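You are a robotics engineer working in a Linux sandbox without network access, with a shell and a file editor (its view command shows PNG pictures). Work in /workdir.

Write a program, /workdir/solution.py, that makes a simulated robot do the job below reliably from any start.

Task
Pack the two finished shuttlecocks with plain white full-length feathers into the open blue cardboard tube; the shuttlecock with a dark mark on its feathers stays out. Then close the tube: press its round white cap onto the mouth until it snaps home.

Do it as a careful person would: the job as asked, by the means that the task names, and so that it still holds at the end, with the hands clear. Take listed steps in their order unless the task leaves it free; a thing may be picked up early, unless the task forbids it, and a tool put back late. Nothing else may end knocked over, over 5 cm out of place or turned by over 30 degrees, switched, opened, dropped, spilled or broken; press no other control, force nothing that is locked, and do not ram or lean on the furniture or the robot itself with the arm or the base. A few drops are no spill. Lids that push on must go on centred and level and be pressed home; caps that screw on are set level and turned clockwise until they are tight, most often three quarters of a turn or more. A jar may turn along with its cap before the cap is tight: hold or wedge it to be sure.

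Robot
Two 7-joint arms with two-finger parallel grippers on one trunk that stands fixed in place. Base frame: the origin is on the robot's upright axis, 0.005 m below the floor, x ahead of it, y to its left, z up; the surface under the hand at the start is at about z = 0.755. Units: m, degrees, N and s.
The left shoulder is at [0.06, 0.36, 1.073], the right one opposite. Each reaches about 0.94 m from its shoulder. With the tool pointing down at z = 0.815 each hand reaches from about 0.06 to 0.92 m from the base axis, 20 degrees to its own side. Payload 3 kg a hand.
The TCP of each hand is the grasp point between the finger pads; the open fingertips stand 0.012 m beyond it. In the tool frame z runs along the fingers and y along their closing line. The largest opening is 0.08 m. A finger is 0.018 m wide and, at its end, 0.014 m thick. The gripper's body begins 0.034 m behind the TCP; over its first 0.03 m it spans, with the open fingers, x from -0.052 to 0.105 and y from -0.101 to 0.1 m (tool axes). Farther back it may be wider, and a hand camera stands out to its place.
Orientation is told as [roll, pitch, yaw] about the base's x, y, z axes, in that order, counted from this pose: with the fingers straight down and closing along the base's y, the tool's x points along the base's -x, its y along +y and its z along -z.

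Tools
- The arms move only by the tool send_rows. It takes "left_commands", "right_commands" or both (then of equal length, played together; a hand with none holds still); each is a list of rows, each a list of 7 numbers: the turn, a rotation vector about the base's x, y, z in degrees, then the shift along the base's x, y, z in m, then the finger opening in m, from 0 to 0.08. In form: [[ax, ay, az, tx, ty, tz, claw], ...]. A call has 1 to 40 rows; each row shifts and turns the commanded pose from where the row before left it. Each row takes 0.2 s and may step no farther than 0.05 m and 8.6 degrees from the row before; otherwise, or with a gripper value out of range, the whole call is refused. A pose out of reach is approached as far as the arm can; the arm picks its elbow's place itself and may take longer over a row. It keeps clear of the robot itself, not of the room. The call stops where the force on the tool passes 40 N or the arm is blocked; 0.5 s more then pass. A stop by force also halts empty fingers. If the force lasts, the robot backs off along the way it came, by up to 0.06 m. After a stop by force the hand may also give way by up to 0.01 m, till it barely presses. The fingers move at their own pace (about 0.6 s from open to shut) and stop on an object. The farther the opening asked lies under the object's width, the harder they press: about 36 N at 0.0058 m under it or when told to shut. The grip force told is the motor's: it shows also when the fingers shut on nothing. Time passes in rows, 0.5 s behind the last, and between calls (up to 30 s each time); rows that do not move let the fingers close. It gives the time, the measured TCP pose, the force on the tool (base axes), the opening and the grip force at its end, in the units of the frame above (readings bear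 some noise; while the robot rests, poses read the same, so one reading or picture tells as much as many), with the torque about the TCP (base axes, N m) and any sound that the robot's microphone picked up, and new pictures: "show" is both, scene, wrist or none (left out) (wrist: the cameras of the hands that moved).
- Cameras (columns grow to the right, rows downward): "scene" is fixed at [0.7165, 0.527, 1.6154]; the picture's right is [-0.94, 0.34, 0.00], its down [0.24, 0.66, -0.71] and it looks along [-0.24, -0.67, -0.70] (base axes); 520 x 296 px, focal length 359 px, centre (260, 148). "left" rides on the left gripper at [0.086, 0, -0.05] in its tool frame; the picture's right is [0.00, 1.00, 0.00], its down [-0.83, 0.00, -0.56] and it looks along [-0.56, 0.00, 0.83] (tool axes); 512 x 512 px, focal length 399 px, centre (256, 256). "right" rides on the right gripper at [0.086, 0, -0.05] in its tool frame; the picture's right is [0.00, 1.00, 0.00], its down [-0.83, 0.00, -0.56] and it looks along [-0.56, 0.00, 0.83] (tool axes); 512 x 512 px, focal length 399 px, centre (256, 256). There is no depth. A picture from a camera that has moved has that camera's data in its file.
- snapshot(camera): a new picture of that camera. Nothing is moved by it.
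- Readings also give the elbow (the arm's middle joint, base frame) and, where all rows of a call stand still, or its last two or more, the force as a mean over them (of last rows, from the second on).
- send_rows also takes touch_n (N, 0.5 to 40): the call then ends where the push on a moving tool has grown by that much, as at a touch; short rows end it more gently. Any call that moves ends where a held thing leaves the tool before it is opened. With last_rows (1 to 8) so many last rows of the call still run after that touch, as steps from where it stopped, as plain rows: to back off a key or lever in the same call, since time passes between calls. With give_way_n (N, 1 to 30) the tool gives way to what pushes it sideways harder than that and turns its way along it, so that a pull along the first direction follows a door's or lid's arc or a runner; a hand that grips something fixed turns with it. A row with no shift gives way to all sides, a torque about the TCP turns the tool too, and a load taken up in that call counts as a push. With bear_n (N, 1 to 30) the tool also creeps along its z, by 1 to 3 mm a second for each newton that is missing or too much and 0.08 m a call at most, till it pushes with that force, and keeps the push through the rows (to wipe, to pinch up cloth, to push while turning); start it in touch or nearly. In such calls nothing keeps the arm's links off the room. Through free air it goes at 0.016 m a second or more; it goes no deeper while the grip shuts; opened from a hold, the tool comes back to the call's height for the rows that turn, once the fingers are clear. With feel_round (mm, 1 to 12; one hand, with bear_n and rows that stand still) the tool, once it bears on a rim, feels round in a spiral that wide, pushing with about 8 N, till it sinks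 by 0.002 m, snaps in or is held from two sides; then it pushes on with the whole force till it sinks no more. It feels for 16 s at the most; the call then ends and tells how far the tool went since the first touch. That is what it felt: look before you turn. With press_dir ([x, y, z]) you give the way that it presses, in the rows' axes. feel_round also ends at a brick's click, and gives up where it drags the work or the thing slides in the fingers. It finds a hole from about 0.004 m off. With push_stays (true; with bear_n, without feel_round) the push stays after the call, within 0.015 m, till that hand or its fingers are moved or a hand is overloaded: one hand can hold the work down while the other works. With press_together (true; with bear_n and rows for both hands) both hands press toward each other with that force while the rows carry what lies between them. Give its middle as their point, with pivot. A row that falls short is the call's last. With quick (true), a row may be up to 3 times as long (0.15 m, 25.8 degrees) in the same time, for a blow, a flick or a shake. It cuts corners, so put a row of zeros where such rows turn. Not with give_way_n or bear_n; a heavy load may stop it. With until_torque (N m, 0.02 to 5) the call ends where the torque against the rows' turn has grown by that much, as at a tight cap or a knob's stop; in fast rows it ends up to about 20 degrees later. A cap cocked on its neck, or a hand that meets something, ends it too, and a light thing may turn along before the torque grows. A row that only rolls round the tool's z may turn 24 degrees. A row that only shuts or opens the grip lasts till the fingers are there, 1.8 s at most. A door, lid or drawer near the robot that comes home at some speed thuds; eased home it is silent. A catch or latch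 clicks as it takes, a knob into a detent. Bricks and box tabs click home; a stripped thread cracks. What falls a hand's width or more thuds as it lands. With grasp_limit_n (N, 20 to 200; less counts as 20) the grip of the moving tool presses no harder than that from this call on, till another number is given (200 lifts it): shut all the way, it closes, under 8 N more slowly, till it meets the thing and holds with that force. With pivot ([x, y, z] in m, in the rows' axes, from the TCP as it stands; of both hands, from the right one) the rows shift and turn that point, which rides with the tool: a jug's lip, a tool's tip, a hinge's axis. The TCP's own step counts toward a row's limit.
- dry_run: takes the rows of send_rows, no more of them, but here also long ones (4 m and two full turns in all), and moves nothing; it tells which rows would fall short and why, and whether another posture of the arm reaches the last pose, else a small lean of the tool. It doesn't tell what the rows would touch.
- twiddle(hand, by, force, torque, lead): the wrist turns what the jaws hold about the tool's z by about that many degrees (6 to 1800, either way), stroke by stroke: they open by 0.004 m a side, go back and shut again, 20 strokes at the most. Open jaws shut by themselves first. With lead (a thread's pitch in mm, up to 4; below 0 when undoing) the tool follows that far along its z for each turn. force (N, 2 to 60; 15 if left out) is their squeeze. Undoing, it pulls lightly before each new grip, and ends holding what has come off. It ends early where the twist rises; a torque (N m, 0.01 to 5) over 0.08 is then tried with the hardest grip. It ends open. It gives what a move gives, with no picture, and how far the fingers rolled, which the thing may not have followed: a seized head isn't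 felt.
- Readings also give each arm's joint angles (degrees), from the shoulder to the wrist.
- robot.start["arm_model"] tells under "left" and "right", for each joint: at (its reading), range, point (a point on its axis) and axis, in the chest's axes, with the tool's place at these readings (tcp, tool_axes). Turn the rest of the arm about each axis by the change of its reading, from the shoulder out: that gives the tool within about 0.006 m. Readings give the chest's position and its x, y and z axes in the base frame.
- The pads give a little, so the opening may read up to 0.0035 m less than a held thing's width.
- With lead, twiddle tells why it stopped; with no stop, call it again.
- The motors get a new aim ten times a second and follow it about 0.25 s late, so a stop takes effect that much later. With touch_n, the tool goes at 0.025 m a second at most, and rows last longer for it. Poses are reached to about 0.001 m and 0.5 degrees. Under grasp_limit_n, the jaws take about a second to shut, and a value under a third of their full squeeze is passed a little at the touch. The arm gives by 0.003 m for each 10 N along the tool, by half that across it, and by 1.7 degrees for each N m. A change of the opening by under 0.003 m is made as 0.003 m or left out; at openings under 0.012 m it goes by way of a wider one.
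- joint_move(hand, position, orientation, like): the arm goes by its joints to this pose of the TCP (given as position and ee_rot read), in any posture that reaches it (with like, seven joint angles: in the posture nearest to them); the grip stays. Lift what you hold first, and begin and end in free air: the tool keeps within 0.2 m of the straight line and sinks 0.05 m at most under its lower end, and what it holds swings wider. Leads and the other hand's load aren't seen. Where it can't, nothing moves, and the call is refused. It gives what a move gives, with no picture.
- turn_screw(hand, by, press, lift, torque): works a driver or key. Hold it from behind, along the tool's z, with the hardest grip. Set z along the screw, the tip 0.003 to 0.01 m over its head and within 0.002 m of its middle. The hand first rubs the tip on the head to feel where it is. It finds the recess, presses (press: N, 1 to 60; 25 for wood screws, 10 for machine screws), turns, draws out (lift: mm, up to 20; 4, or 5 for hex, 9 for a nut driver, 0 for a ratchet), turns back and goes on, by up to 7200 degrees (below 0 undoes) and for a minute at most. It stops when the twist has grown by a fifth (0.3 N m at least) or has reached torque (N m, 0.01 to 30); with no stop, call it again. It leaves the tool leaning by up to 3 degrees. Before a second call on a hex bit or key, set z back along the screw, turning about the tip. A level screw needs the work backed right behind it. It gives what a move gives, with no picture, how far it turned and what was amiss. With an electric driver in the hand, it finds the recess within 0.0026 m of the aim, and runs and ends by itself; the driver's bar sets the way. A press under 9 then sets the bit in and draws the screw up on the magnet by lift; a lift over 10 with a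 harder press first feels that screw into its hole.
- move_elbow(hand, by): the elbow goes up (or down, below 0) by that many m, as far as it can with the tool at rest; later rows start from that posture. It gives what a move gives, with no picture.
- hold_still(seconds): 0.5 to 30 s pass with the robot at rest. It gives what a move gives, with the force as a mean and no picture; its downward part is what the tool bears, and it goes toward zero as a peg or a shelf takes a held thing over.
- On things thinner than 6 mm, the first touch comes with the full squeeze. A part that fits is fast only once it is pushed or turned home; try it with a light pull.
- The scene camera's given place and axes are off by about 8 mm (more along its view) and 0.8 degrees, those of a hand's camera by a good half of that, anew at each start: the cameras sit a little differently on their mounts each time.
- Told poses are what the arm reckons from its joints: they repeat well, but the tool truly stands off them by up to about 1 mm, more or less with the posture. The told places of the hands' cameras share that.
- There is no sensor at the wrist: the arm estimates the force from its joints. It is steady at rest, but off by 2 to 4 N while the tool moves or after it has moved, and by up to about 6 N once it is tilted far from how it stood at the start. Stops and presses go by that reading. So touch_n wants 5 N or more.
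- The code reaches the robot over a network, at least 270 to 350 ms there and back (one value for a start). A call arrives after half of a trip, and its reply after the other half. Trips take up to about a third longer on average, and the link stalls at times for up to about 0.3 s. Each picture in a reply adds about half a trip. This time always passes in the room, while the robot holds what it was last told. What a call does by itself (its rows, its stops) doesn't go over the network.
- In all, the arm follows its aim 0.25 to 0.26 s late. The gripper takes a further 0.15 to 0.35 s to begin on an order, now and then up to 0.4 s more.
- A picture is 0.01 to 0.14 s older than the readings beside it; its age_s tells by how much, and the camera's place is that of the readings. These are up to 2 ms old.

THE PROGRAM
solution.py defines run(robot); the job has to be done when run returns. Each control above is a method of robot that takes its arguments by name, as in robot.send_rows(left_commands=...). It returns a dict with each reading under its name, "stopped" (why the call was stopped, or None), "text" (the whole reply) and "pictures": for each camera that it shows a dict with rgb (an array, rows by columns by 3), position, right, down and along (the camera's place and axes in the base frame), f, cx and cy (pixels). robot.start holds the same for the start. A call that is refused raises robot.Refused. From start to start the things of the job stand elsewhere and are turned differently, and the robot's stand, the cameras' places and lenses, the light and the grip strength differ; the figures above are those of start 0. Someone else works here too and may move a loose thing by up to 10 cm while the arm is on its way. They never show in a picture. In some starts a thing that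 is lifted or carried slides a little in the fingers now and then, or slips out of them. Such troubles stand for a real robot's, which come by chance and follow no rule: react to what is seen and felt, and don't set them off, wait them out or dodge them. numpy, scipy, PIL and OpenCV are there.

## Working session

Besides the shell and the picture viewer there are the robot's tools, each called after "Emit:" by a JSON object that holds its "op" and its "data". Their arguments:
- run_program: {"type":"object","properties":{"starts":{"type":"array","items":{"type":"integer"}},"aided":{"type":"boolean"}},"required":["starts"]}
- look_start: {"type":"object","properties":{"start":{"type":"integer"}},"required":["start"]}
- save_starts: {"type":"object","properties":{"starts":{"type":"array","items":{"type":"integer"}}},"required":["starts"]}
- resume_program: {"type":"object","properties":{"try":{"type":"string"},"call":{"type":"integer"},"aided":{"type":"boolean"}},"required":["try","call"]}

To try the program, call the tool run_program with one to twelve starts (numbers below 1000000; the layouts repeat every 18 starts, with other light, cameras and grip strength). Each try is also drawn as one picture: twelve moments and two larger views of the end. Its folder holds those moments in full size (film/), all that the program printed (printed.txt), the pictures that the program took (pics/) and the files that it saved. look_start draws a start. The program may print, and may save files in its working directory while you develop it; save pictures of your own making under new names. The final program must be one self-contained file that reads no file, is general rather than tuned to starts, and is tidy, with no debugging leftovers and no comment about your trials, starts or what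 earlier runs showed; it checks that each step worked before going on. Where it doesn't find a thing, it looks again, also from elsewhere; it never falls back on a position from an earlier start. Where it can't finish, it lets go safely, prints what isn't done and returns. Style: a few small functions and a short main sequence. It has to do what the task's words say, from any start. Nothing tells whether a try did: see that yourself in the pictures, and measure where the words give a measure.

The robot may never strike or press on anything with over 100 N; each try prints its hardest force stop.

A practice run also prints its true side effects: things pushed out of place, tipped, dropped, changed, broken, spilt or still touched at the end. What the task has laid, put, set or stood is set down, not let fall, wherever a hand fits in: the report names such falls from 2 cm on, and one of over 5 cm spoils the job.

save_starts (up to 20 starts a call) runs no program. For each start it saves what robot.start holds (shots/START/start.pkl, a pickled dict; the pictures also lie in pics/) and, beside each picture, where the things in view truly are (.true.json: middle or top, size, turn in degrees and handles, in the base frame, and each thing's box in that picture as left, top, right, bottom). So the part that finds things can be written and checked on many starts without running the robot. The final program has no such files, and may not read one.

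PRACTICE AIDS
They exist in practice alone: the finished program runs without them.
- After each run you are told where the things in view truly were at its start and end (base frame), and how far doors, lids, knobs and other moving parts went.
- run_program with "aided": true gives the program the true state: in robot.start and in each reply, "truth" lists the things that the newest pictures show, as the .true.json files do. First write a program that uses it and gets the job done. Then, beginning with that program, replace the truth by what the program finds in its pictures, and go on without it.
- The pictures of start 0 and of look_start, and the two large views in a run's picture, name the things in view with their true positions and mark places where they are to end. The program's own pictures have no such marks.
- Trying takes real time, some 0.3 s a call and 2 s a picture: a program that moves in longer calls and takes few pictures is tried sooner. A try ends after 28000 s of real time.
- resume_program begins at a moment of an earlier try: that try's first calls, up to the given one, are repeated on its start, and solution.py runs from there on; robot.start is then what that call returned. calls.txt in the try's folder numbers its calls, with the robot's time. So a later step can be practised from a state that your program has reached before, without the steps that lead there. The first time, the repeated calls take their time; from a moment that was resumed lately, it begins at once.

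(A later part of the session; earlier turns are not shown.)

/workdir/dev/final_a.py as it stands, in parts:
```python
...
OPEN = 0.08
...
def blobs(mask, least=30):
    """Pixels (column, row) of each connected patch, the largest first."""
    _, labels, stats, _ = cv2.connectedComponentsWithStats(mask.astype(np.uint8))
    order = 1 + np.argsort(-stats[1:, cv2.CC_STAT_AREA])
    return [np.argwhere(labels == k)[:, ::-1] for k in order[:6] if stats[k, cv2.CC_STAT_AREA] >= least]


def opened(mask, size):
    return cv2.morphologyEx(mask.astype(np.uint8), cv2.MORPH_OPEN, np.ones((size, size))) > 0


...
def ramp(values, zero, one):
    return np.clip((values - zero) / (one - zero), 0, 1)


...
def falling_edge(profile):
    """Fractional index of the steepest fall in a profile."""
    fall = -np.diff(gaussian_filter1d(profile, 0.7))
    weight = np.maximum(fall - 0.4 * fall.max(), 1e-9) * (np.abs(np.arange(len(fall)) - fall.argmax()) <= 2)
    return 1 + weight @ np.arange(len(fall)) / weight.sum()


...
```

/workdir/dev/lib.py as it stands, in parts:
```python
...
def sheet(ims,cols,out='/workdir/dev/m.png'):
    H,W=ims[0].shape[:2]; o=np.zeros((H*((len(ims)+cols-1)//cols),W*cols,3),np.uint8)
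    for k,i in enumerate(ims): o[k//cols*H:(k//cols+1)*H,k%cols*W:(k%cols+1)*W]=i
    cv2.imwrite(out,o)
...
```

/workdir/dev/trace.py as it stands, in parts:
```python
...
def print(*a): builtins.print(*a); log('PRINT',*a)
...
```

View /workdir/dev/m.png

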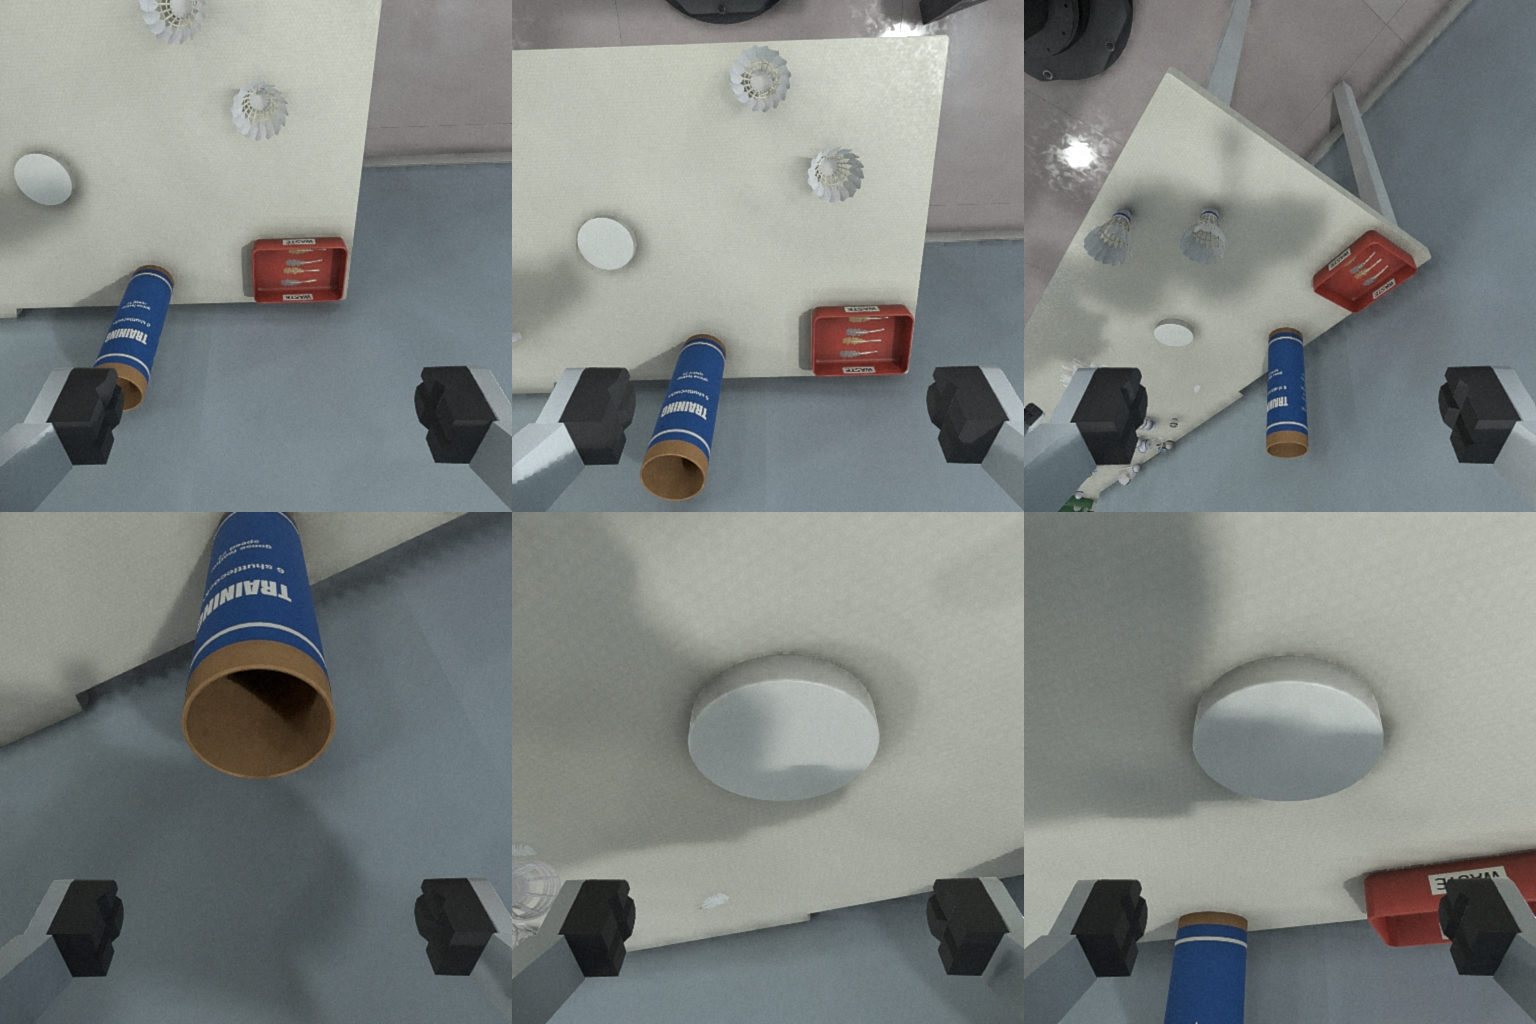

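```bash
cd /workdir/dev; cat > padcache.py <<'E'
from lib import *
out={}
for d in sorted(glob.glob('/workdir/runs/*/views.pkl')):
    try: L=pickle.load(open(d,'rb'))
    except Exception as e: continue
    run=d.split('/')[-2]
    if not L or 'mount' not in L[0]: continue
    for side in('left','right'):
        S=[dict(tag=o['tag'],k=k,light=np.asarray(o['pic']['rgb']).max(2).astype(np.uint8),pic={a:b for a,b in o['pic'].items() if a!='rgb'},tcp=o['tcp'],axes=o['axes'],width=o['width'],claw=o['claw'],mount=o['mount']) for k,o in enumerate(L[:45]) if o['side']==side]
        for s in S:
            if s['claw']!=OPEN: s['light']=None
        st=cv2.imread(f'/workdir/runs/{run}/pics/000_{side}.png')
        if S and st is not None: out[run,side]=(st.max(2),S)
pickle.dump(out,open('/tmp/pads.pkl','wb')); print(len(out))
E
time python3 padcache.py; ls -la /tmp/pads.pkl; free -g
```

```text
308
-rw-r--r-- 1 agent agent 1280832046 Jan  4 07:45 /tmp/pads.pkl
               total        used        free      shared  buff/cache   available
Mem:               3           0           2           0           1           3
Swap:              0           0           0[ WARN:0@14.333] global loadsave.cpp:275 findDecoder imread_('/workdir/runs/029_start245/pics/000_left.png'): can't open/read file: check file path/integrity
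[ WARN:0@14.467] global loadsave.cpp:275 findDecoder imread_('/workdir/runs/029_start245/pics/000_right.png'): can't open/read file: check file path/integrity
[ WARN:0@14.693] global loadsave.cpp:275 findDecoder imread_('/workdir/runs/034_start245/pics/000_left.png'): can't open/read file: check file path/integrity
[ WARN:0@14.754] global loadsave.cpp:275 findDecoder imread_('/workdir/runs/034_start245/pics/000_right.png'): can't open/read file: check file path/integrity
[ WARN:0@15.181] global loadsave.cpp:275 findDecoder imread_('/workdir/runs/035_start241/pics/000_left.png'): can't open/read file: check file path/integrity
[ WARN:0@15.317] global loadsave.cpp:275 findDecoder imread_('/workdir/runs/035_start241/pics/000_right.png'): can't open/read file: check file path/integrity
[ WARN:0@15.729] global loadsave.cpp:275 findDecoder imread_('/workdir/runs/036_start248/pics/000_left.png'): can't open/read file: check file path/integrity
[ WARN:0@15.853] global loadsave.cpp:275 findDecoder imread_('/workdir/runs/036_start248/pics/000_right.png'): can't open/read file: check file path/integrity
[ WARN:0@16.005] global loadsave.cpp:275 findDecoder imread_('/workdir/runs/037_start241/pics/000_left.png'): can't open/read file: check file path/integrity
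[ WARN:0@16.055] global loadsave.cpp:275 findDecoder imread_('/workdir/runs/037_start241/pics/000_right.png'): can't open/read file: check file path/integrity
[ WARN:0@16.480] global loadsave.cpp:275 findDecoder imread_('/workdir/runs/038_start248/pics/000_left.png'): can't open/read file: check file path/integrity
[ WARN:0@16.625] global loadsave.cpp:275 findDecoder imread_('/workdir/runs/038_start248/pics/000_right.png'): can't open/read file: check file path/integrity
[ WARN:0@16.759] global loadsave.cpp:275 findDecoder imread_('/workdir/runs/040_start248/pics/000_left.png'): can't open/read file: check file path/integrity
[ WARN:0@16.882] global loadsave.cpp:275 findDecoder imread_('/workdir/runs/040_start248/pics/000_right.png'): can't open/read file: check file path/integrity
[ WARN:0@17.010] global loadsave.cpp:275 findDecoder imread_('/workdir/runs/041_start245/pics/000_left.png'): can't open/read file: check file path/integrity
[ WARN:0@17.057] global loadsave.cpp:275 findDecoder imread_('/workdir/runs/041_start245/pics/000_right.png'): can't open/read file: check file path/integrity
[ WARN:0@23.958] global loadsave.cpp:275 findDecoder imread_('/workdir/runs/044_start252/pics/000_left.png'): can't open/read file: check file path/integrity
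[ WARN:0@24.053] global loadsave.cpp:275 findDecoder imread_('/workdir/runs/044_start252/pics/000_right.png'): can't open/read file: check file path/integrity
[ WARN:0@24.143] global loadsave.cpp:275 findDecoder imread_('/workdir/runs/045_start253/pics/000_left.png'): can't open/read file: check file path/integrity
[ WARN:0@24.323] global loadsave.cpp:275 findDecoder imread_('/workdir/runs/045_start253/pics/000_right.png'): can't open/read file: check file path/integrity
[ WARN:0@24.436] global loadsave.cpp:275 findDecoder imread_('/workdir/runs/046_start257/pics/000_left.png'): can't open/read file: check file path/integrity
[ WARN:0@24.543] global loadsave.cpp:275 findDecoder imread_('/workdir/runs/046_start257/pics/000_right.png'): can't open/read file: check file path/integrity
[ WARN:0@27.464] global loadsave.cpp:275 findDecoder imread_('/workdir/runs/055_start2000/pics/000_left.png'): can't open/read file: check file path/integrity
[ WARN:0@27.589] global loadsave.cpp:275 findDecoder imread_('/workdir/runs/055_start2000/pics/000_right.png'): can't open/read file: check file path/integrity
[ WARN:0@27.691] global loadsave.cpp:275 findDecoder imread_('/workdir/runs/056_start2000/pics/000_left.png'): can't open/read file: check file path/integrity
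[ WARN:0@27.747] global loadsave.cpp:275 findDecoder imread_('/workdir/runs/056_start2000/pics/000_right.png'): can't open/read file: check file path/integrity

real	0m48.463s
user	0m39.749s
sys	0m3.491s
```

```bash
cd /workdir/dev; cat > pad1.py <<'E'
from lib import *
D=pickle.load(open('/tmp/pads.pkl','rb'))
def marks(half,level):
    dark = cv2.GaussianBlur(half, (0, 0), 1.5) < level * np.median(half[300:, :100])
    dark[:310] = dark[:, :90] = False
    for pad in blobs(opened(dark, 7), 3000):
        left, top, w, height = cv2.boundingRect(pad.astype(np.int32))
        if top > 310 and left > 90 and 80 < height < 130:
            ps=[half[top + k:top + k + 7, left - 6:left + 7].mean(0) for k in range(20, 34, 3)]
            column = min(falling_edge(p) for p in ps)
            q=half[top - 6:top + 7, left + 18:left + 38].mean(1)
            row = falling_edge(q)
            return left - 6 + column, top - 6 + row, min(p[:3].mean()/p[-3:].mean() for p in ps), q[:3].mean()/q[-3:].mean(), height, w, len(pad)
    return (np.nan,)*7
out={}
for key,(st,S) in D.items():
    wid=max(s['width'] for s in S)
    rows=[]
    for s in [dict(tag='start',light=st,width=wid,k=-1)]+S:
        if s['light'] is None or s['width']<wid-.00005: rows.append((s['tag'],s['k'],np.full((4,2,7),np.nan))); continue
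        l=s['light'].astype(float)
        rows.append((s['tag'],s['k'],np.array([[marks(h,lev) for h in (l[:,255::-1],l[:,256:])] for lev in (.7,.6,.5,.4)])))
    out[key]=rows
pickle.dump(out,open('/tmp/marks.pkl','wb'))
E
time python3 pad1.py; cat > pad2.py <<'E'
from lib import *
import warnings; warnings.simplefilter('ignore')
M=pickle.load(open('/tmp/marks.pkl','rb'))
def mode(x):
    x=x[~np.isnan(x)]; n=(np.abs(x[:,None]-x)<.4); return np.median(x[n[n.sum(1).argmax()]])
T={k:np.array([[mode(np.array([r[2][:,p,c] for r in rows if r[0]!='take_cap']).ravel()) for c in(0,1)] for p in(0,1)]) for k,rows in M.items()}
A=np.array(list(T.values())); print(A.reshape(-1,4).min(0),A.reshape(-1,4).max(0))
for li,lev in enumerate((.7,.6,.5,.4)):
    X=np.array([[np.abs(r[2][li,p,:2]-T[k][p]).max(),*r[2][li,p,2:],r[0]=='take_cap'] for k,rows in M.items() for r in rows for p in(0,1)]); X=X[~np.isnan(X[:,0])]
    X=X[X[:,-1]==0]
    good=X[:,0]<1.5; print(lev,len(X),(~good).sum())
    for n,c in zip('cc cr h w area'.split(),range(1,6)): print('  ',n,np.percentile(X[good,c],[.2,1,5,50,95,99,99.8]),np.percentile(X[~good,c],[5,25,50,75,95]))
    ok=(X[:,1]>1.5)&(X[:,2]>1.5); print('   filter',(ok&good).sum(),(ok&~good).sum(), (ok&(X[:,0]>4)).sum())
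# present algorithm
bad=[]
for k,rows in M.items():
    acc=[]; e=[]
    for tag,i,m in rows:
        if not np.isnan(m[1]).any(): acc.append(m[1][:,:2])
        if i>=0: e.append(np.abs(np.median(acc,0)-T[k]).max() if acc else 99)
    if max(e[2:]+[0])>2: bad.append((k,np.round(e[:14]).astype(int).tolist()))
for b in bad: print(b)
E
python3 pad2.py
```

```text
[118.35 353.78 120.3  353.99] [200.74 426.51 193.05 425.36]
0.7 6173 635
   cc [1.08 1.44 1.86 2.86 3.65 4.16 4.59] [0.8  0.92 1.   1.06 2.4 ]
   cr [1.74 2.18 2.6  3.27 4.3  4.89 5.28] [0.95 1.1  1.36 2.28 3.78]
   h [ 86.  93.  95. 106. 122. 127. 129.] [ 96. 102. 109. 116. 126.]
   w [ 63.    68.    74.    84.    98.   115.   121.85] [ 79.4  91.  105.  126.  146. ]
   area [4802.   5078.74 5425.85 6699.   8178.15 8838.26 9487.01] [5830.7 6639.  7406.  8140.5 9595.7]
   filter 5471 64 42
0.6 7063 592
   cc [1.16 1.55 1.84 2.88 3.74 4.26 4.71] [0.8  0.95 1.03 1.36 2.54]
   cr [1.86 2.09 2.58 3.31 4.37 4.9  5.27] [0.99 1.23 1.7  2.78 4.02]
   h [ 85.  92.  94. 104. 114. 121. 126.] [ 96.   102.   107.   114.25 125.  ]
   w [ 62.    68.    72.    83.    92.    97.   102.06] [ 76.    87.    98.   114.25 132.  ]
   area [4511.34 4832.4  5220.   6388.   7674.5  8345.3  8928.06] [5585.95 6232.25 7011.   7692.5  8924.25]
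   filter 6419 114 81
0.5 7349 430
   cc [1.11 1.39 1.85 2.92 3.82 4.31 4.99] [0.81 0.96 1.14 2.22 2.86]
   cr [1.71 1.95 2.48 3.3  4.37 4.89 5.39] [1.01 1.38 2.18 3.05 3.93]
   h [ 85.    90.    93.   102.   112.   118.   123.16] [ 94.45 100.   106.5  112.   122.1 ]
   w [63. 67. 71. 81. 90. 93. 97.] [ 70.  79.  89. 105. 124.]
   area [4116.67 4486.36 4993.   6147.   7405.1  8016.02 8526.16] [5201.85 5836.   6728.5  7171.5  8168.85]
   filter 6821 139 93
0.4 6576 581
   cc [1.11 1.34 1.83 3.11 3.99 4.5  5.02] [0.45 0.49 0.87 1.08 2.98]
   cr [1.56 1.84 2.46 3.31 4.45 4.98 5.52] [1.12 2.52 2.94 3.17 4.07]
   h [ 84.  86.  91. 101. 111. 117. 122.] [ 88.  95. 100. 106. 114.]
   w [54.99 62.   67.   79.   88.   92.   96.  ] [ 58.  63.  69.  78. 100.]
   area [3088.   3440.04 4231.1  5718.   7044.3  7649.06 8494.6 ] [3565. 4198. 4673. 5374. 6962.]
   filter 5893 85 56
(('018_start1', 'left'), [16, 0, 16, 0, 16, 0, 16, 0, 1, 1, 1, 0, 1, 0])
(('019_start199', 'left'), [13, 0, 13, 0, 0, 0, 0, 0])
(('019_start204', 'left'), [12, 0, 11, 0, 0, 0, 0, 0])
(('019_start204', 'right'), [10, 6, 3, 3, 3, 3, 3, 3, 0, 3, 0, 3, 3, 3])
(('019_start209', 'left'), [15, 15, 15, 15, 0, 14, 0, 0, 0, 0, 0, 0, 0, 0])
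(('021_start217', 'left'), [15, 0, 15, 0, 0, 0, 0, 0, 0, 0, 0])
(('021_start222', 'left'), [7, 0, 5, 0, 0, 0, 0, 0, 0, 0, 0])
(('023_start1001', 'left'), [8, 8, 8, 0, 0, 0, 0, 0, 0, 0, 0, 0, 0, 0])
(('023_start1009', 'left'), [13, 0, 12, 0, 0, 0, 0, 0, 0, 0, 0])
(('023_start1010', 'left'), [5, 5, 5, 0, 5, 9, 12, 9, 5, 5, 5, 5, 5, 5])
(('024_start235', 'left'), [22, 0, 21, 0, 0, 0, 0, 0, 0, 0, 0])
(('024_start245', 'left'), [10, 10, 10, 10, 10, 10, 10, 10, 10, 10, 10, 10, 6, 5])
(('025_start245', 'left'), [9, 9, 9, 9, 9, 9, 9, 3, 5, 3, 5, 5, 5, 5])
(('042_start222', 'left'), [8, 0, 7, 0, 0, 0, 0, 0, 0, 0, 0])
(('042_start253', 'left'), [17, 0, 14, 0, 14, 1, 0, 0, 0, 0, 0, 0, 0, 0])
(('042_start254', 'right'), [99, 99, 99, 99, 99, 99, 99, 99, 99, 99, 99, 99])
(('042_start257', 'left'), [4, 0, 2, 0, 2, 0, 0, 0, 0, 0, 0, 0, 0, 0])
(('042_start259', 'left'), [0, 14, 14, 0, 0, 0, 0, 0, 0, 0, 0, 0, 14, 25])
(('043_start253', 'left'), [15, 0, 14, 0, 0, 0, 0, 0, 0, 0, 0, 0, 14, 0])
(('043_start257', 'left'), [4, 0, 3, 0, 0, 0, 0, 0, 0, 0, 0, 0, 0, 0])
(('047_start265', 'left'), [9, 18, 9, 0, 0, 0, 0, 0, 1, 1, 1, 1, 1, 1])
(('047_start266', 'left'), [11, 11, 22, 22, 22, 22, 22, 22, 22, 22, 11, 19, 10, 0])
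(('047_start270', 'left'), [0, 0, 6, 0, 0, 0, 0, 0, 0, 0])
(('049_start2000', 'left'), [5, 10, 5, 0, 0, 0, 0, 0, 0, 0, 0, 0, 0, 0])
(('057_start2000', 'left'), [9, 18, 18, 9, 0, 9, 0, 0, 0, 0, 0, 0, 0, 0])
(('058_start307', 'left'), [22, 12, 21, 12, 6, 12, 6, 0, 0, 0, 0, 0])
(('058_start308', 'left'), [15, 30, 18, 6, 3, 3, 0, 3, 0, 0, 0, 0, 0, 0])
(('058_start310', 'left'), [2, 0, 2, 0, 0, 0, 0, 0, 0, 0, 0, 0])
(('059_start312', 'left'), [6, 0, 6, 0, 0, 0, 0, 0, 0, 0, 0, 0, 0, 0])
(('059_start312', 'right'), [16, 12, 6, 6, 0, 6, 6, 6, 6, 6, 6, 12, 12, 12])
(('059_start313', 'left'), [3, 3, 3, 3, 3, 3, 3, 3, 3, 6, 6, 6, 6, 6])
(('059_start315', 'left'), [26, 0, 23, 0, 7, 15, 7, 7, 7, 7, 7, 7, 11, 7])
(('059_start317', 'left'), [5, 5, 5, 5, 5, 5, 5, 5, 5, 5, 5, 5, 5, 5])
(('059_start319', 'left'), [0, 0, 0, 0, 0, 0, 0, 0, 0, 0, 0, 0, 0, 0])
(('060_start312', 'left'), [7, 0, 7, 0, 0, 0, 0, 0, 0, 0, 0, 0, 0, 0])
(('060_start312', 'right'), [16, 12, 6, 6, 0, 6, 9, 9, 9, 9, 9, 10, 10, 10])
(('060_start313', 'left'), [4, 4, 4, 0, 3, 7, 7, 7, 7, 7, 7, 7, 7, 7])
(('060_start315', 'left'), [25, 0, 25, 0, 11, 21, 11, 11, 11, 5, 3, 3, 3, 5])
(('060_start317', 'left'), [5, 5, 5, 0, 5, 0, 0, 0, 0, 0, 5, 5, 5, 5])
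(('061_start312', 'left'), [6, 0, 6, 0, 0, 0, 0, 0, 0, 0, 0, 0, 0, 0])
(('061_start312', 'right'), [17, 12, 6, 6, 0, 6, 7, 7, 4, 7, 4, 7, 7, 7])
(('061_start325', 'left'), [36, 18, 0, 18, 0, 0, 0, 0, 0, 0, 0, 0, 0, 0])
(('062_start325', 'left'), [38, 19, 0, 19, 0, 0, 0, 0, 0, 0, 0, 0, 0, 0])
(('062_start327', 'left'), [29, 5, 5, 3, 3, 3, 0, 0, 1, 1, 0, 1, 1, 0])
(('062_start330', 'right'), [16, 7, 4, 4, 4, 4, 4, 4, 0, 0, 0, 0, 0, 0])
(('063_start343', 'left'), [28, 0, 26, 0, 0, 0, 0, 0])
(('063_start344', 'left'), [11, 22, 23, 22, 11, 11, 11, 11, 11, 14, 14, 14, 14, 14])
(('063_start346', 'left'), [14, 0, 9, 0, 0, 0, 0, 0, 0])
(('064_start351', 'left'), [27, 0, 0, 24, 0, 0, 24, 24, 48, 24])
(('064_start353', 'left'), [8, 8, 8, 8, 8, 8, 0, 8, 0, 0, 0, 0, 0, 0])
(('065_start351', 'left'), [27, 0, 25, 0, 0, 0, 0, 0, 0, 0, 0, 0, 0, 0])
(('068_start3015', 'left'), [27, 18, 27, 18, 18, 27, 18, 18, 18, 9, 0, 0, 0, 0])
(('068_start3025', 'left'), [13, 0, 13, 0, 0, 0, 0, 0])
real	0m53.971s
user	0m57.816s
sys	0m5.844s
```

```bash
cd /workdir/dev; cat > pad3.py <<'E'
from lib import *
import warnings; warnings.simplefilter('ignore')
D=pickle.load(open('/tmp/pads.pkl','rb'))
def marks(half):
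    def box(left, top, width, height):
        return cv2.blur(half, (width, height), anchor=(0, 0))[330 + top:450 + top, 100 + left:210 + left]
    outside = np.minimum(box(18, -5, 20, 3), box(-5, 22, 3, 16))
    inside = np.max([box(18, 2, 20, 3), box(3, 22, 3, 16), box(15, 5, 30, 20), box(15, 35, 30, 20)], axis=0)
    c=outside / (inside+1)
    _, contrast, _, corner = cv2.minMaxLoc(c)
    left, top = np.add(corner, (100, 330))
    column = min(falling_edge(half[top + k:top + k + 7, left - 6:left + 7].mean(0)) for k in range(20, 34, 3))
    row = falling_edge(half[top - 6:top + 7, left + 18:left + 38].mean(1))
    return left - 6 + column, top - 6 + row, contrast, column-6,row-6
out={}
for key,(st,S) in D.items():
    wid=max(s['width'] for s in S)
    rows=[]
    for s in [dict(tag='start',light=st,width=wid,k=-1)]+S:
        if s['light'] is None or s['width']<wid-.00005: rows.append((s['tag'],s['k'],np.full((2,5),np.nan))); continue
        l=s['light'].astype(float)
        rows.append((s['tag'],s['k'],np.array([marks(h) for h in (l[:,255::-1],l[:,256:])])))
    out[key]=rows
pickle.dump(out,open('/tmp/marks3.pkl','wb'))
E
time python3 pad3.py; cat > pad4.py <<'E'
from lib import *
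import warnings; warnings.simplefilter('ignore')
M0=pickle.load(open('/tmp/marks.pkl','rb')); M=pickle.load(open('/tmp/marks3.pkl','rb'))
def mode(x):
    x=x[~np.isnan(x)]; n=(np.abs(x[:,None]-x)<.4); return np.median(x[n[n.sum(1).argmax()]])
def good(r,p,c): m=r[2][:,p]; return np.where((m[:,2]>1.6)&(m[:,3]>1.6),m[:,c],np.nan)
T={k:np.array([[mode(np.array([good(r,p,c) for r in rows if r[0]!='take_cap']).ravel()) for c in(0,1)] for p in(0,1)]) for k,rows in M0.items()}
R=[(k,r[0],r[1],p,r[2][p,:2]-T[k][p],r[2][p,2:]) for k,rows in M.items() for r in rows for p in(0,1) if not np.isnan(r[2][p,0])]
for tc in(0,1):
    X=np.array([[*r[4],*r[5]] for r in R if (r[1]=='take_cap')==tc]); e=np.abs(X[:,:2]).max(1)
    print(tc,len(X),[(e>t).sum() for t in(.5,1,2,4)],np.median(X[:,:2],0),np.percentile(X[e<1,2],[.1,1,5,50]),np.percentile(X[e>2,2],[5,25,50,75,95]) if (e>2).any() else '')
print(np.percentile(X[:,3:],[1,10,50,90,99],axis=0).T)
B=[r for r in R if r[1]!='take_cap' and np.abs(r[4]).max()>2]
for r in B[::max(1,len(B)//25)]: print(r)
pickle.dump(B,open('/tmp/badpads.pkl','wb'))
for k,rows in M.items():
    acc=[]; e=[]
    for tag,i,m in rows:
        acc.append(np.where(m[:,2:3]>1.4,m[:,:2],np.nan))
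        if i>=0: e.append(np.nan_to_num(np.abs(np.nanmedian(acc,0)-T[k]).max(),nan=99))
    if max(e+[0])>1.5: print(k,np.round(e[:18]).astype(int).tolist())
E
python3 pad4.py
```

```text
0 7550 [np.int64(462), np.int64(305), np.int64(245), np.int64(205)] [ 0. -0.] [1.34 1.56 1.92 2.78] [1.49 1.77 2.1  2.38 2.69]
1 780 [np.int64(649), np.int64(626), np.int64(542), np.int64(541)] [0.4  0.04] [1.23 1.25 1.39 2.63] [1.27 1.39 1.52 1.72 2.37]
[[-4.52 -3.42 -0.34  2.76  3.54]
 [-4.16 -3.06 -1.25  1.73  3.19]]
(('018_start1', 'left'), 'survey', 18, 0, array([-2.03,  0.12]), array([ 1.75, -2.03, -0.58]))
(('019_start203', 'left'), 'survey', 15, 0, array([ 0.  , -2.08]), array([ 2.36,  2.  , -2.73]))
(('021_start220', 'right'), 'survey', 15, 1, array([  1.94, -17.9 ]), array([ 1.58,  0.32, -3.16]))
(('021_start229', 'right'), 'approach', 3, 1, array([-3.52,  0.08]), array([ 2.73, -3.39,  1.37]))
(('023_start1010', 'right'), 'survey', 8, 0, array([-3.35,  0.01]), array([ 2.48, -3.2 ,  1.53]))
(('024_start243', 'right'), 'survey', 14, 1, array([-0.25, -6.76]), array([ 2.06,  0.08, -2.99]))
(('025_start245', 'left'), 'survey', 0, 0, array([ 0.14, -3.32]), array([ 2.33, -2.  , -2.75]))
(('042_start220', 'right'), 'survey', 30, 1, array([  2.17, -18.74]), array([ 1.55, -0.46, -2.98]))
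(('042_start256', 'right'), 'survey', 1, 0, array([ 0.06, -6.54]), array([ 1.81, -0.86, -4.  ]))
(('042_start257', 'left'), 'survey', 8, 0, array([ 0.46, -8.02]), array([1.58, 1.46, 1.26]))
(('043_start257', 'left'), 'survey', 0, 0, array([-0.02, -7.81]), array([ 1.59,  2.98, -3.54]))
(('047_start263', 'right'), 'survey', 11, 0, array([ 0.  , -2.84]), array([ 2.69, -2.  , -1.09]))
(('049_start2000', 'left'), 'approach', 3, 0, array([-30.26,  -2.38]), array([2.22, 0.46, 1.51]))
(('058_start301', 'right'), 'survey', 1, 1, array([ 1.46, -7.79]), array([ 1.78, -2.32,  0.11]))
(('058_start310', 'left'), 'survey', 0, 0, array([-0.05, -4.53]), array([ 2.41, -1.85, -2.68]))
(('059_start313', 'right'), 'survey', 36, 1, array([ 0.  , -4.74]), array([ 2.54, -3.  , -3.54]))
(('059_start320', 'right'), 'survey', 15, 1, array([-0.04, -7.  ]), array([ 2.03, -0.31, -3.66]))
(('060_start313', 'left'), 'survey', 7, 0, array([-0.15, -6.45]), array([ 2.3 , -1.79, -2.73]))
(('060_start315', 'right'), 'survey', 25, 1, array([ 0.66, -9.87]), array([ 1.87, -2.34,  1.88]))
(('060_start320', 'right'), 'survey', 15, 1, array([-0.06, -6.04]), array([ 2.38, -0.34, -3.68]))
(('061_start321', 'right'), 'survey', 8, 1, array([-22.39,  -0.23]), array([ 1.5 , -2.22, -1.9 ]))
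(('061_start322', 'left'), 'approach', 18, 1, array([-0.02, -4.8 ]), array([ 2.17,  2.21, -3.61]))
(('062_start321', 'right'), 'survey', 8, 1, array([-19.54,   0.74]), array([ 1.54, -1.38, -1.92]))
(('063_start340', 'left'), 'approach', 4, 1, array([ 0.21, -6.24]), array([ 2.45, -2.03,  1.76]))
(('064_start352', 'right'), 'survey', 1, 1, array([-0.06, -6.19]), array([ 2.01,  0.08, -1.72]))
(('064_start356', 'left'), 'approach', 4, 1, array([ 0.08, -5.26]), array([ 1.94,  0.87, -3.78]))
(('064_start357', 'right'), 'survey', 14, 1, array([-1.06, -3.29]), array([ 1.58,  1.26, -4.09]))
(('068_start3016', 'right'), 'survey', 15, 1, array([ 0.14, -9.38]), array([ 2.08, -3.63, -0.6 ]))
('019_start198', 'right') [3, 0, 0, 0, 0, 0, 0, 0, 0, 0, 0, 0, 0, 0, 0, 0, 0, 0]
('019_start202', 'right') [2, 0, 0, 0, 0, 0, 0, 0, 0, 0, 0, 0, 0, 0, 0, 0, 0, 0]
('019_start207', 'right') [4, 0, 0, 0, 0, 0, 0, 0, 0, 0, 0]
('023_start1005', 'right') [2, 0, 0, 0, 0, 0, 0, 0, 0, 0, 0, 0, 0, 0, 0, 0, 0, 0]
('024_start243', 'right') [3, 0, 0, 0, 0, 0, 0, 0, 0, 0, 0, 0, 0, 0]
('024_start245', 'left') [2, 0, 0, 0, 0, 0, 0, 0, 0, 0, 0, 0, 2, 0, 2, 0, 0, 0]
('024_start248', 'left') [15, 0, 0, 0, 0, 0, 0, 0, 0, 0, 0, 0, 0, 0, 0, 0]
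('042_start256', 'right') [3, 0, 0, 0, 0, 0, 0, 0, 0, 0, 0, 0, 0, 0, 0, 0, 0, 0]
('042_start257', 'left') [4, 0, 2, 0, 2, 0, 0, 0, 0, 0, 0, 0, 0, 0, 0, 0, 0, 0]
('042_start258', 'right') [3, 0, 0, 0, 0, 0, 0, 0, 0, 0, 0, 0, 0, 0, 0, 0, 0, 0]
('043_start256', 'right') [2, 0, 0, 0, 0, 0, 0, 0, 0, 0, 0, 0, 0, 0, 0, 0, 0, 0]
('043_start257', 'left') [4, 0, 2, 0, 0, 0, 0, 0, 0, 0, 0, 0, 0, 0, 0, 0, 0, 0]
('047_start266', 'left') [11, 11, 21, 11, 11, 11, 11, 11, 11, 11, 1, 9, 1, 0]
('047_start268', 'right') [2, 0, 0, 0, 0, 0, 0, 0, 0, 0, 0]
('058_start301', 'right') [4, 0, 0, 0, 0, 0, 0, 0, 0, 0, 0, 0, 0, 0]
('058_start306', 'right') [3, 0, 0, 0, 0, 0, 0, 0, 0, 0, 0, 0, 0, 0, 0, 0, 0, 0]
('058_start307', 'right') [2, 0, 0, 0, 0, 0, 0, 0, 0, 0, 0, 0, 0, 0, 0, 0, 0, 0]
('058_start310', 'left') [2, 0, 2, 0, 0, 0, 0, 0, 0, 0, 0, 0]
('059_start312', 'right') [6, 0, 0, 0, 0, 0, 0, 0, 0, 0, 0, 0, 0, 0, 0, 0, 0, 0]
('059_start313', 'left') [3, 0, 0, 0, 0, 0, 0, 0, 0, 0, 0, 0, 0, 0, 0, 0, 0, 0]
('059_start315', 'right') [6, 0, 0, 0, 0, 0, 0, 0, 0, 0, 0, 0, 0, 0]
('059_start316', 'right') [3, 0, 0, 0, 0, 0, 0, 0, 0, 0, 0, 0, 0]
('059_start320', 'right') [2, 0, 0, 0, 0, 0, 0, 0, 0, 0, 0, 0, 0, 0, 0, 0, 0, 0]
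('060_start312', 'right') [6, 0, 0, 0, 0, 0, 0, 0, 0, 0, 0, 0, 0, 0, 0, 0, 0, 0]
('060_start313', 'left') [4, 0, 0, 0, 0, 3, 6, 3, 0, 0, 0, 0, 0, 0, 0, 0, 0, 0]
('060_start315', 'right') [6, 0, 0, 0, 0, 0, 0, 0, 0, 0, 0, 0, 0, 0, 0, 0, 0]
('060_start316', 'right') [4, 0, 0, 0, 0, 0, 0, 0, 0, 0, 0, 0, 0, 0, 0]
('060_start320', 'right') [2, 0, 0, 0, 0, 0, 0, 0, 0, 0, 0, 0, 0, 0, 0, 0, 0, 0]
('061_start312', 'right') [6, 0, 0, 0, 0, 0, 0, 0, 0, 0, 0, 0, 0, 0, 0, 0, 0, 0]
('061_start320', 'right') [2, 0, 0, 0, 0, 0, 0, 0, 0, 0, 0, 0, 0, 0, 0, 0, 0, 0]
('061_start323', 'right') [2, 0, 0, 0, 0, 0, 0, 0, 0, 0, 0, 0, 0, 0, 0, 0, 0, 0]
('062_start320', 'right') [3, 0, 0, 0, 0, 0, 0, 0, 0, 0, 0, 0, 0, 0, 0, 0, 0, 0]
('063_start320', 'right') [3, 0, 0, 0, 0, 0, 0, 0, 0, 0, 0, 0, 0, 0, 0, 0, 0, 0]
('063_start342', 'right') [2, 0, 0, 0, 0, 0, 0, 0, 0, 0, 0, 0, 0, 0, 0, 0, 0, 0]
('063_start346', 'left') [4, 0, 4, 0, 0, 0, 0, 0, 0]
('064_start352', 'right') [3, 0, 3, 0, 2, 0, 0, 0, 0, 0, 0, 0, 0, 0, 0, 0, 0, 0]
('064_start353', 'right') [3, 0, 0, 0, 0, 0, 0, 0, 0, 0, 0, 0, 0, 0, 0, 0]
('064_start357', 'left') [3, 0, 2, 0, 0, 0, 0, 0, 0, 0, 0, 0, 0, 0, 0, 0, 0, 0]
('064_start357', 'right') [3, 0, 0, 0, 0, 0, 0, 0, 0, 0, 0, 0, 0, 0, 0, 0, 0, 0]
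('064_start358', 'left') [4, 0, 0, 0, 0, 0, 0, 0, 0, 0, 0, 0, 0, 0, 0, 0, 0, 0]
('068_start3016', 'right') [6, 0, 0, 0, 0, 0, 0, 0, 0]
real	0m10.168s
user	0m9.782s
sys	0m0.566s
```

```bash
cd /workdir/dev; python3 - <<'E'
s=open('pad3.py').read()
a=s.index('    outside = np'); b=s.index('    left, top = np.add')
s=s[:a]+'''    inside = 1 + np.max([box(18, 1, 20, 3), box(2, 22, 3, 16), box(15, 5, 30, 20), box(15, 35, 30, 20)], axis=0)
    c=np.sqrt(ramp(box(18, -4, 20, 3) / inside, 1, 11) * ramp(box(-4, 22, 3, 16) / inside, 1, 11))*10+1
    _, contrast, _, corner = cv2.minMaxLoc(c)
'''+s[b:]
open('pad3.py','w').write(s)
E
python3 pad3.py; python3 pad4.py
```

```text
0 7550 [np.int64(430), np.int64(265), np.int64(198), np.int64(155)] [0. 0.] [1.63 1.81 2.05 2.8 ] [1.63 1.84 2.06 2.34 2.75]
1 780 [np.int64(652), np.int64(631), np.int64(494), np.int64(490)] [0.68 0.26] [1.28 1.38 1.67 2.85] [1.27 1.5  1.69 1.87 2.5 ]
[[-4.61 -2.02  0.39  2.23  3.01]
 [-3.99 -1.71 -0.44  0.8   5.31]]
(('018_start1', 'left'), 'survey', 18, 0, array([-2.03,  0.12]), array([ 1.98, -2.03, -0.58]))
(('019_start202', 'right'), 'survey', 1, 0, array([ 0.  , -4.55]), array([ 2.09, -0.56, -2.27]))
(('021_start218', 'right'), 'approach', 22, 1, array([-3.71,  0.04]), array([ 2.31, -2.71, -0.88]))
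(('021_start220', 'right'), 'survey', 42, 1, array([  2.08, -16.2 ]), array([ 1.86, -1.55, -0.46]))
(('023_start1004', 'left'), 'survey', 0, 0, array([-34.41, -17.17]), array([1.73, 1.56, 1.74]))
(('023_start1010', 'right'), 'survey', 8, 0, array([-3.55, -0.04]), array([ 2.34, -4.4 ,  1.48]))
(('024_start248', 'left'), 'survey', 0, 0, array([-27.64, -30.27]), array([1.77, 1.49, 0.81]))
(('024_start250', 'left'), 'approach', 4, 1, array([ 1.05, -9.33]), array([ 1.91, -1.92,  0.24]))
(('042_start220', 'right'), 'survey', 30, 1, array([  5.89, -18.56]), array([1.86, 1.25, 0.2 ]))
(('042_start257', 'left'), 'survey', 24, 0, array([ 0. , -5.4]), array([ 1.9 ,  1.  , -3.13]))
(('043_start257', 'left'), 'survey', 28, 0, array([-0.08, -5.2 ]), array([ 1.99,  0.92, -2.93]))
(('047_start267', 'right'), 'survey', 11, 1, array([ -4.75, -14.79]), array([ 1.65, -3.53, -0.79]))
(('049_start2000', 'left'), 'sc', 39, 0, array([22.14, -0.33]), array([ 2.93, -0.14, -1.43]))
(('058_start308', 'left'), 'approach', 3, 0, array([-34.04,  -0.16]), array([ 2.53, -0.72, -0.59]))
(('059_start313', 'left'), 'survey', 0, 0, array([ 0.05, -6.35]), array([ 2.12, -1.56, -0.67]))
(('059_start316', 'right'), 'survey', 24, 1, array([ 0.15, -7.8 ]), array([ 1.82, -2.47, -1.61]))
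(('059_start320', 'right'), 'survey', 42, 0, array([-2.51,  0.03]), array([1.54, 3.26, 0.17]))
(('060_start313', 'left'), 'survey', 23, 0, array([-0.01, -4.84]), array([ 2.24, -0.65, -1.12]))
(('060_start316', 'right'), 'survey', 8, 1, array([ 0.15, -6.97]), array([ 2.11, -2.48, -0.79]))
(('061_start312', 'right'), 'start', -1, 1, array([  0.61, -11.8 ]), array([ 2.07, -1.44, -1.52]))
(('061_start321', 'right'), 'survey', 37, 1, array([37.54, 28.77]), array([1.81, 0.71, 2.11]))
(('061_start325', 'left'), 'survey', 41, 0, array([-2.86,  0.08]), array([ 2.01, -3.83, -0.26]))
(('062_start321', 'right'), 'survey', 15, 1, array([-15.95,   0.34]), array([ 1.6 , -3.79, -0.31]))
(('063_start320', 'right'), 'survey', 8, 1, array([-0.04, -5.95]), array([ 1.91, -0.3 , -4.58]))
(('063_start346', 'left'), 'survey', 8, 0, array([ 0.09, -7.89]), array([ 1.83, -0.48,  0.45]))
(('064_start352', 'right'), 'survey', 28, 1, array([ 0.23, -8.26]), array([ 1.64, -2.62, -0.79]))
(('064_start357', 'left'), 'survey', 20, 0, array([-0.03, -4.18]), array([ 2.28, -0.99, -1.67]))
(('064_start357', 'right'), 'survey', 25, 1, array([-3.99, -5.52]), array([ 1.68, -1.68, -1.32]))
(('068_start3017', 'right'), 'look_past_tube', 17, 1, array([-3.89, -0.11]), array([ 2.57, -4.48,  0.33]))
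('019_start198', 'right') [3, 0, 0, 0, 0, 0, 0, 0, 0, 0, 0, 0, 0, 0, 0, 0, 0, 0]
('019_start202', 'right') [2, 0, 0, 0, 0, 0, 0, 0, 0, 0, 0, 0, 0, 0, 0, 0, 0, 0]
('023_start1004', 'left') [17, 0, 0, 0, 0, 0, 0, 0, 0, 0]
('023_start1005', 'right') [2, 0, 0, 0, 0, 0, 0, 0, 0, 0, 0, 0, 0, 0, 0, 0, 0, 0]
('023_start1010', 'right') [2, 0, 0, 0, 0, 0, 0, 0, 0, 0]
('024_start243', 'right') [3, 0, 0, 0, 0, 0, 0, 0, 0, 0, 0, 0, 0, 0]
('024_start245', 'left') [2, 0, 0, 0, 0, 0, 0, 0, 0, 0, 0, 0, 0, 0, 0, 0, 0, 0]
('024_start248', 'left') [15, 0, 0, 0, 0, 0, 0, 0, 0, 0, 0, 0, 0, 0, 0, 0]
('043_start256', 'right') [2, 0, 0, 0, 0, 0, 0, 0, 0, 0, 0, 0, 0, 0, 0, 0, 0, 0]
('047_start266', 'left') [11, 11, 21, 11, 11, 11, 11, 11, 11, 11, 1, 9, 1, 0]
('047_start268', 'right') [2, 0, 0, 0, 0, 0, 0, 0, 0, 0, 0]
('058_start307', 'right') [2, 0, 0, 0, 0, 0, 0, 0, 0, 0, 0, 0, 0, 0, 0, 0, 0, 0]
('058_start310', 'left') [2, 0, 2, 0, 0, 0, 0, 0, 0, 0, 0, 0]
('059_start312', 'right') [6, 0, 0, 0, 0, 0, 0, 0, 0, 0, 0, 0, 0, 0, 0, 0, 0, 0]
('059_start313', 'left') [3, 0, 0, 0, 0, 0, 0, 0, 0, 0, 0, 0, 0, 0, 0, 0, 0, 0]
('059_start316', 'right') [3, 0, 0, 0, 0, 0, 0, 0, 0, 0, 0, 0, 0]
('059_start320', 'right') [2, 0, 0, 0, 0, 0, 0, 0, 0, 0, 0, 0, 0, 0, 0, 0, 0, 0]
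('060_start312', 'right') [6, 0, 0, 0, 0, 0, 0, 0, 0, 0, 0, 0, 0, 0, 0, 0, 0, 0]
('060_start313', 'left') [4, 0, 0, 0, 0, 3, 6, 3, 0, 0, 0, 0, 0, 0, 0, 0, 0, 0]
('060_start315', 'right') [6, 0, 0, 0, 0, 0, 0, 0, 0, 0, 0, 0, 0, 0, 0, 0, 0]
('060_start316', 'right') [4, 0, 0, 0, 0, 0, 0, 0, 0, 0, 0, 0, 0, 0, 0]
('060_start320', 'right') [2, 0, 0, 0, 0, 0, 0, 0, 0, 0, 0, 0, 0, 0, 0, 0, 0, 0]
('061_start312', 'right') [6, 0, 0, 0, 0, 0, 0, 0, 0, 0, 0, 0, 0, 0, 0, 0, 0, 0]
('061_start320', 'right') [2, 0, 0, 0, 0, 0, 0, 0, 0, 0, 0, 0, 0, 0, 0, 0, 0, 0]
('061_start323', 'right') [2, 0, 0, 0, 0, 0, 0, 0, 0, 0, 0, 0, 0, 0, 0, 0, 0, 0]
('062_start320', 'right') [3, 0, 0, 0, 0, 0, 0, 0, 0, 0, 0, 0, 0, 0, 0, 0, 0, 0]
('063_start320', 'right') [3, 0, 0, 0, 0, 0, 0, 0, 0, 0, 0, 0, 0, 0, 0, 0, 0, 0]
('063_start342', 'right') [2, 0, 0, 0, 0, 0, 0, 0, 0, 0, 0, 0, 0, 0, 0, 0, 0, 0]
('064_start352', 'right') [3, 0, 3, 0, 2, 0, 0, 0, 0, 0, 0, 0, 0, 0, 0, 0, 0, 0]
('064_start353', 'right') [3, 0, 0, 0, 0, 0, 0, 0, 0, 0, 0, 0, 0, 0, 0, 0]
('064_start357', 'left') [3, 0, 2, 0, 0, 0, 0, 0, 0, 0, 0, 0, 0, 0, 0, 0, 0, 0]
('064_start357', 'right') [3, 0, 0, 0, 0, 0, 0, 0, 0, 0, 0, 0, 0, 0, 0, 0, 0, 0]
('068_start3016', 'right') [6, 0, 0, 0, 0, 0, 0, 0, 0]
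```

```bash
cd /workdir/dev; python3 - <<'E'
from lib import *
M=pickle.load(open('/tmp/marks3.pkl','rb'))
for r in M['047_start266','left']: print(r[0],r[1],r[2][:,:3].ravel())
ims=[]
for d,k in [('047_start266',0),('060_start313',0),('021_start220',42),('060_start316',8),('058_start308',3),('068_start3017',17),('023_start1004',0),('064_start352',28)]:
    L=pickle.load(open(f'/workdir/runs/{d}/views.pkl','rb'))
    ims.append(cv2.resize(np.ascontiguousarray(L[k]['pic']['rgb'][300:,:,::-1]),None,fx=1.3,fy=1.3))
sheet(ims,2)
E
```

```text
start -1 [133.77 388.6    2.79 164.46 386.01   3.23]
survey 0 [117.7  366.74   2.01 164.37 385.98   2.43]
approach 4 [134.99 389.75   1.32 164.29 386.17   2.26]
survey 5 [115.42 367.38   1.89 164.37 386.     2.47]
approach 9 [133.2  388.55   2.15 164.47 386.13   3.57]
carry_to_tube 10 [nan nan nan nan nan nan]
carry_to_tube 11 [nan nan nan nan nan nan]
look_at_mouth 12 [nan nan nan nan nan nan]
survey 13 [nan nan nan nan nan nan]
approach 17 [nan nan nan nan nan nan]
carry_to_tube 18 [nan nan nan nan nan nan]
look_at_mouth 19 [133.5  388.58   2.97 164.45 386.01   3.  ]
survey 20 [114.56 369.61   1.89 164.38 385.99   2.47]
approach 23 [133.74 388.45   3.57 164.39 386.11   2.77]
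approach 25 [133.8  388.51   3.7  164.36 386.05   2.74]
```

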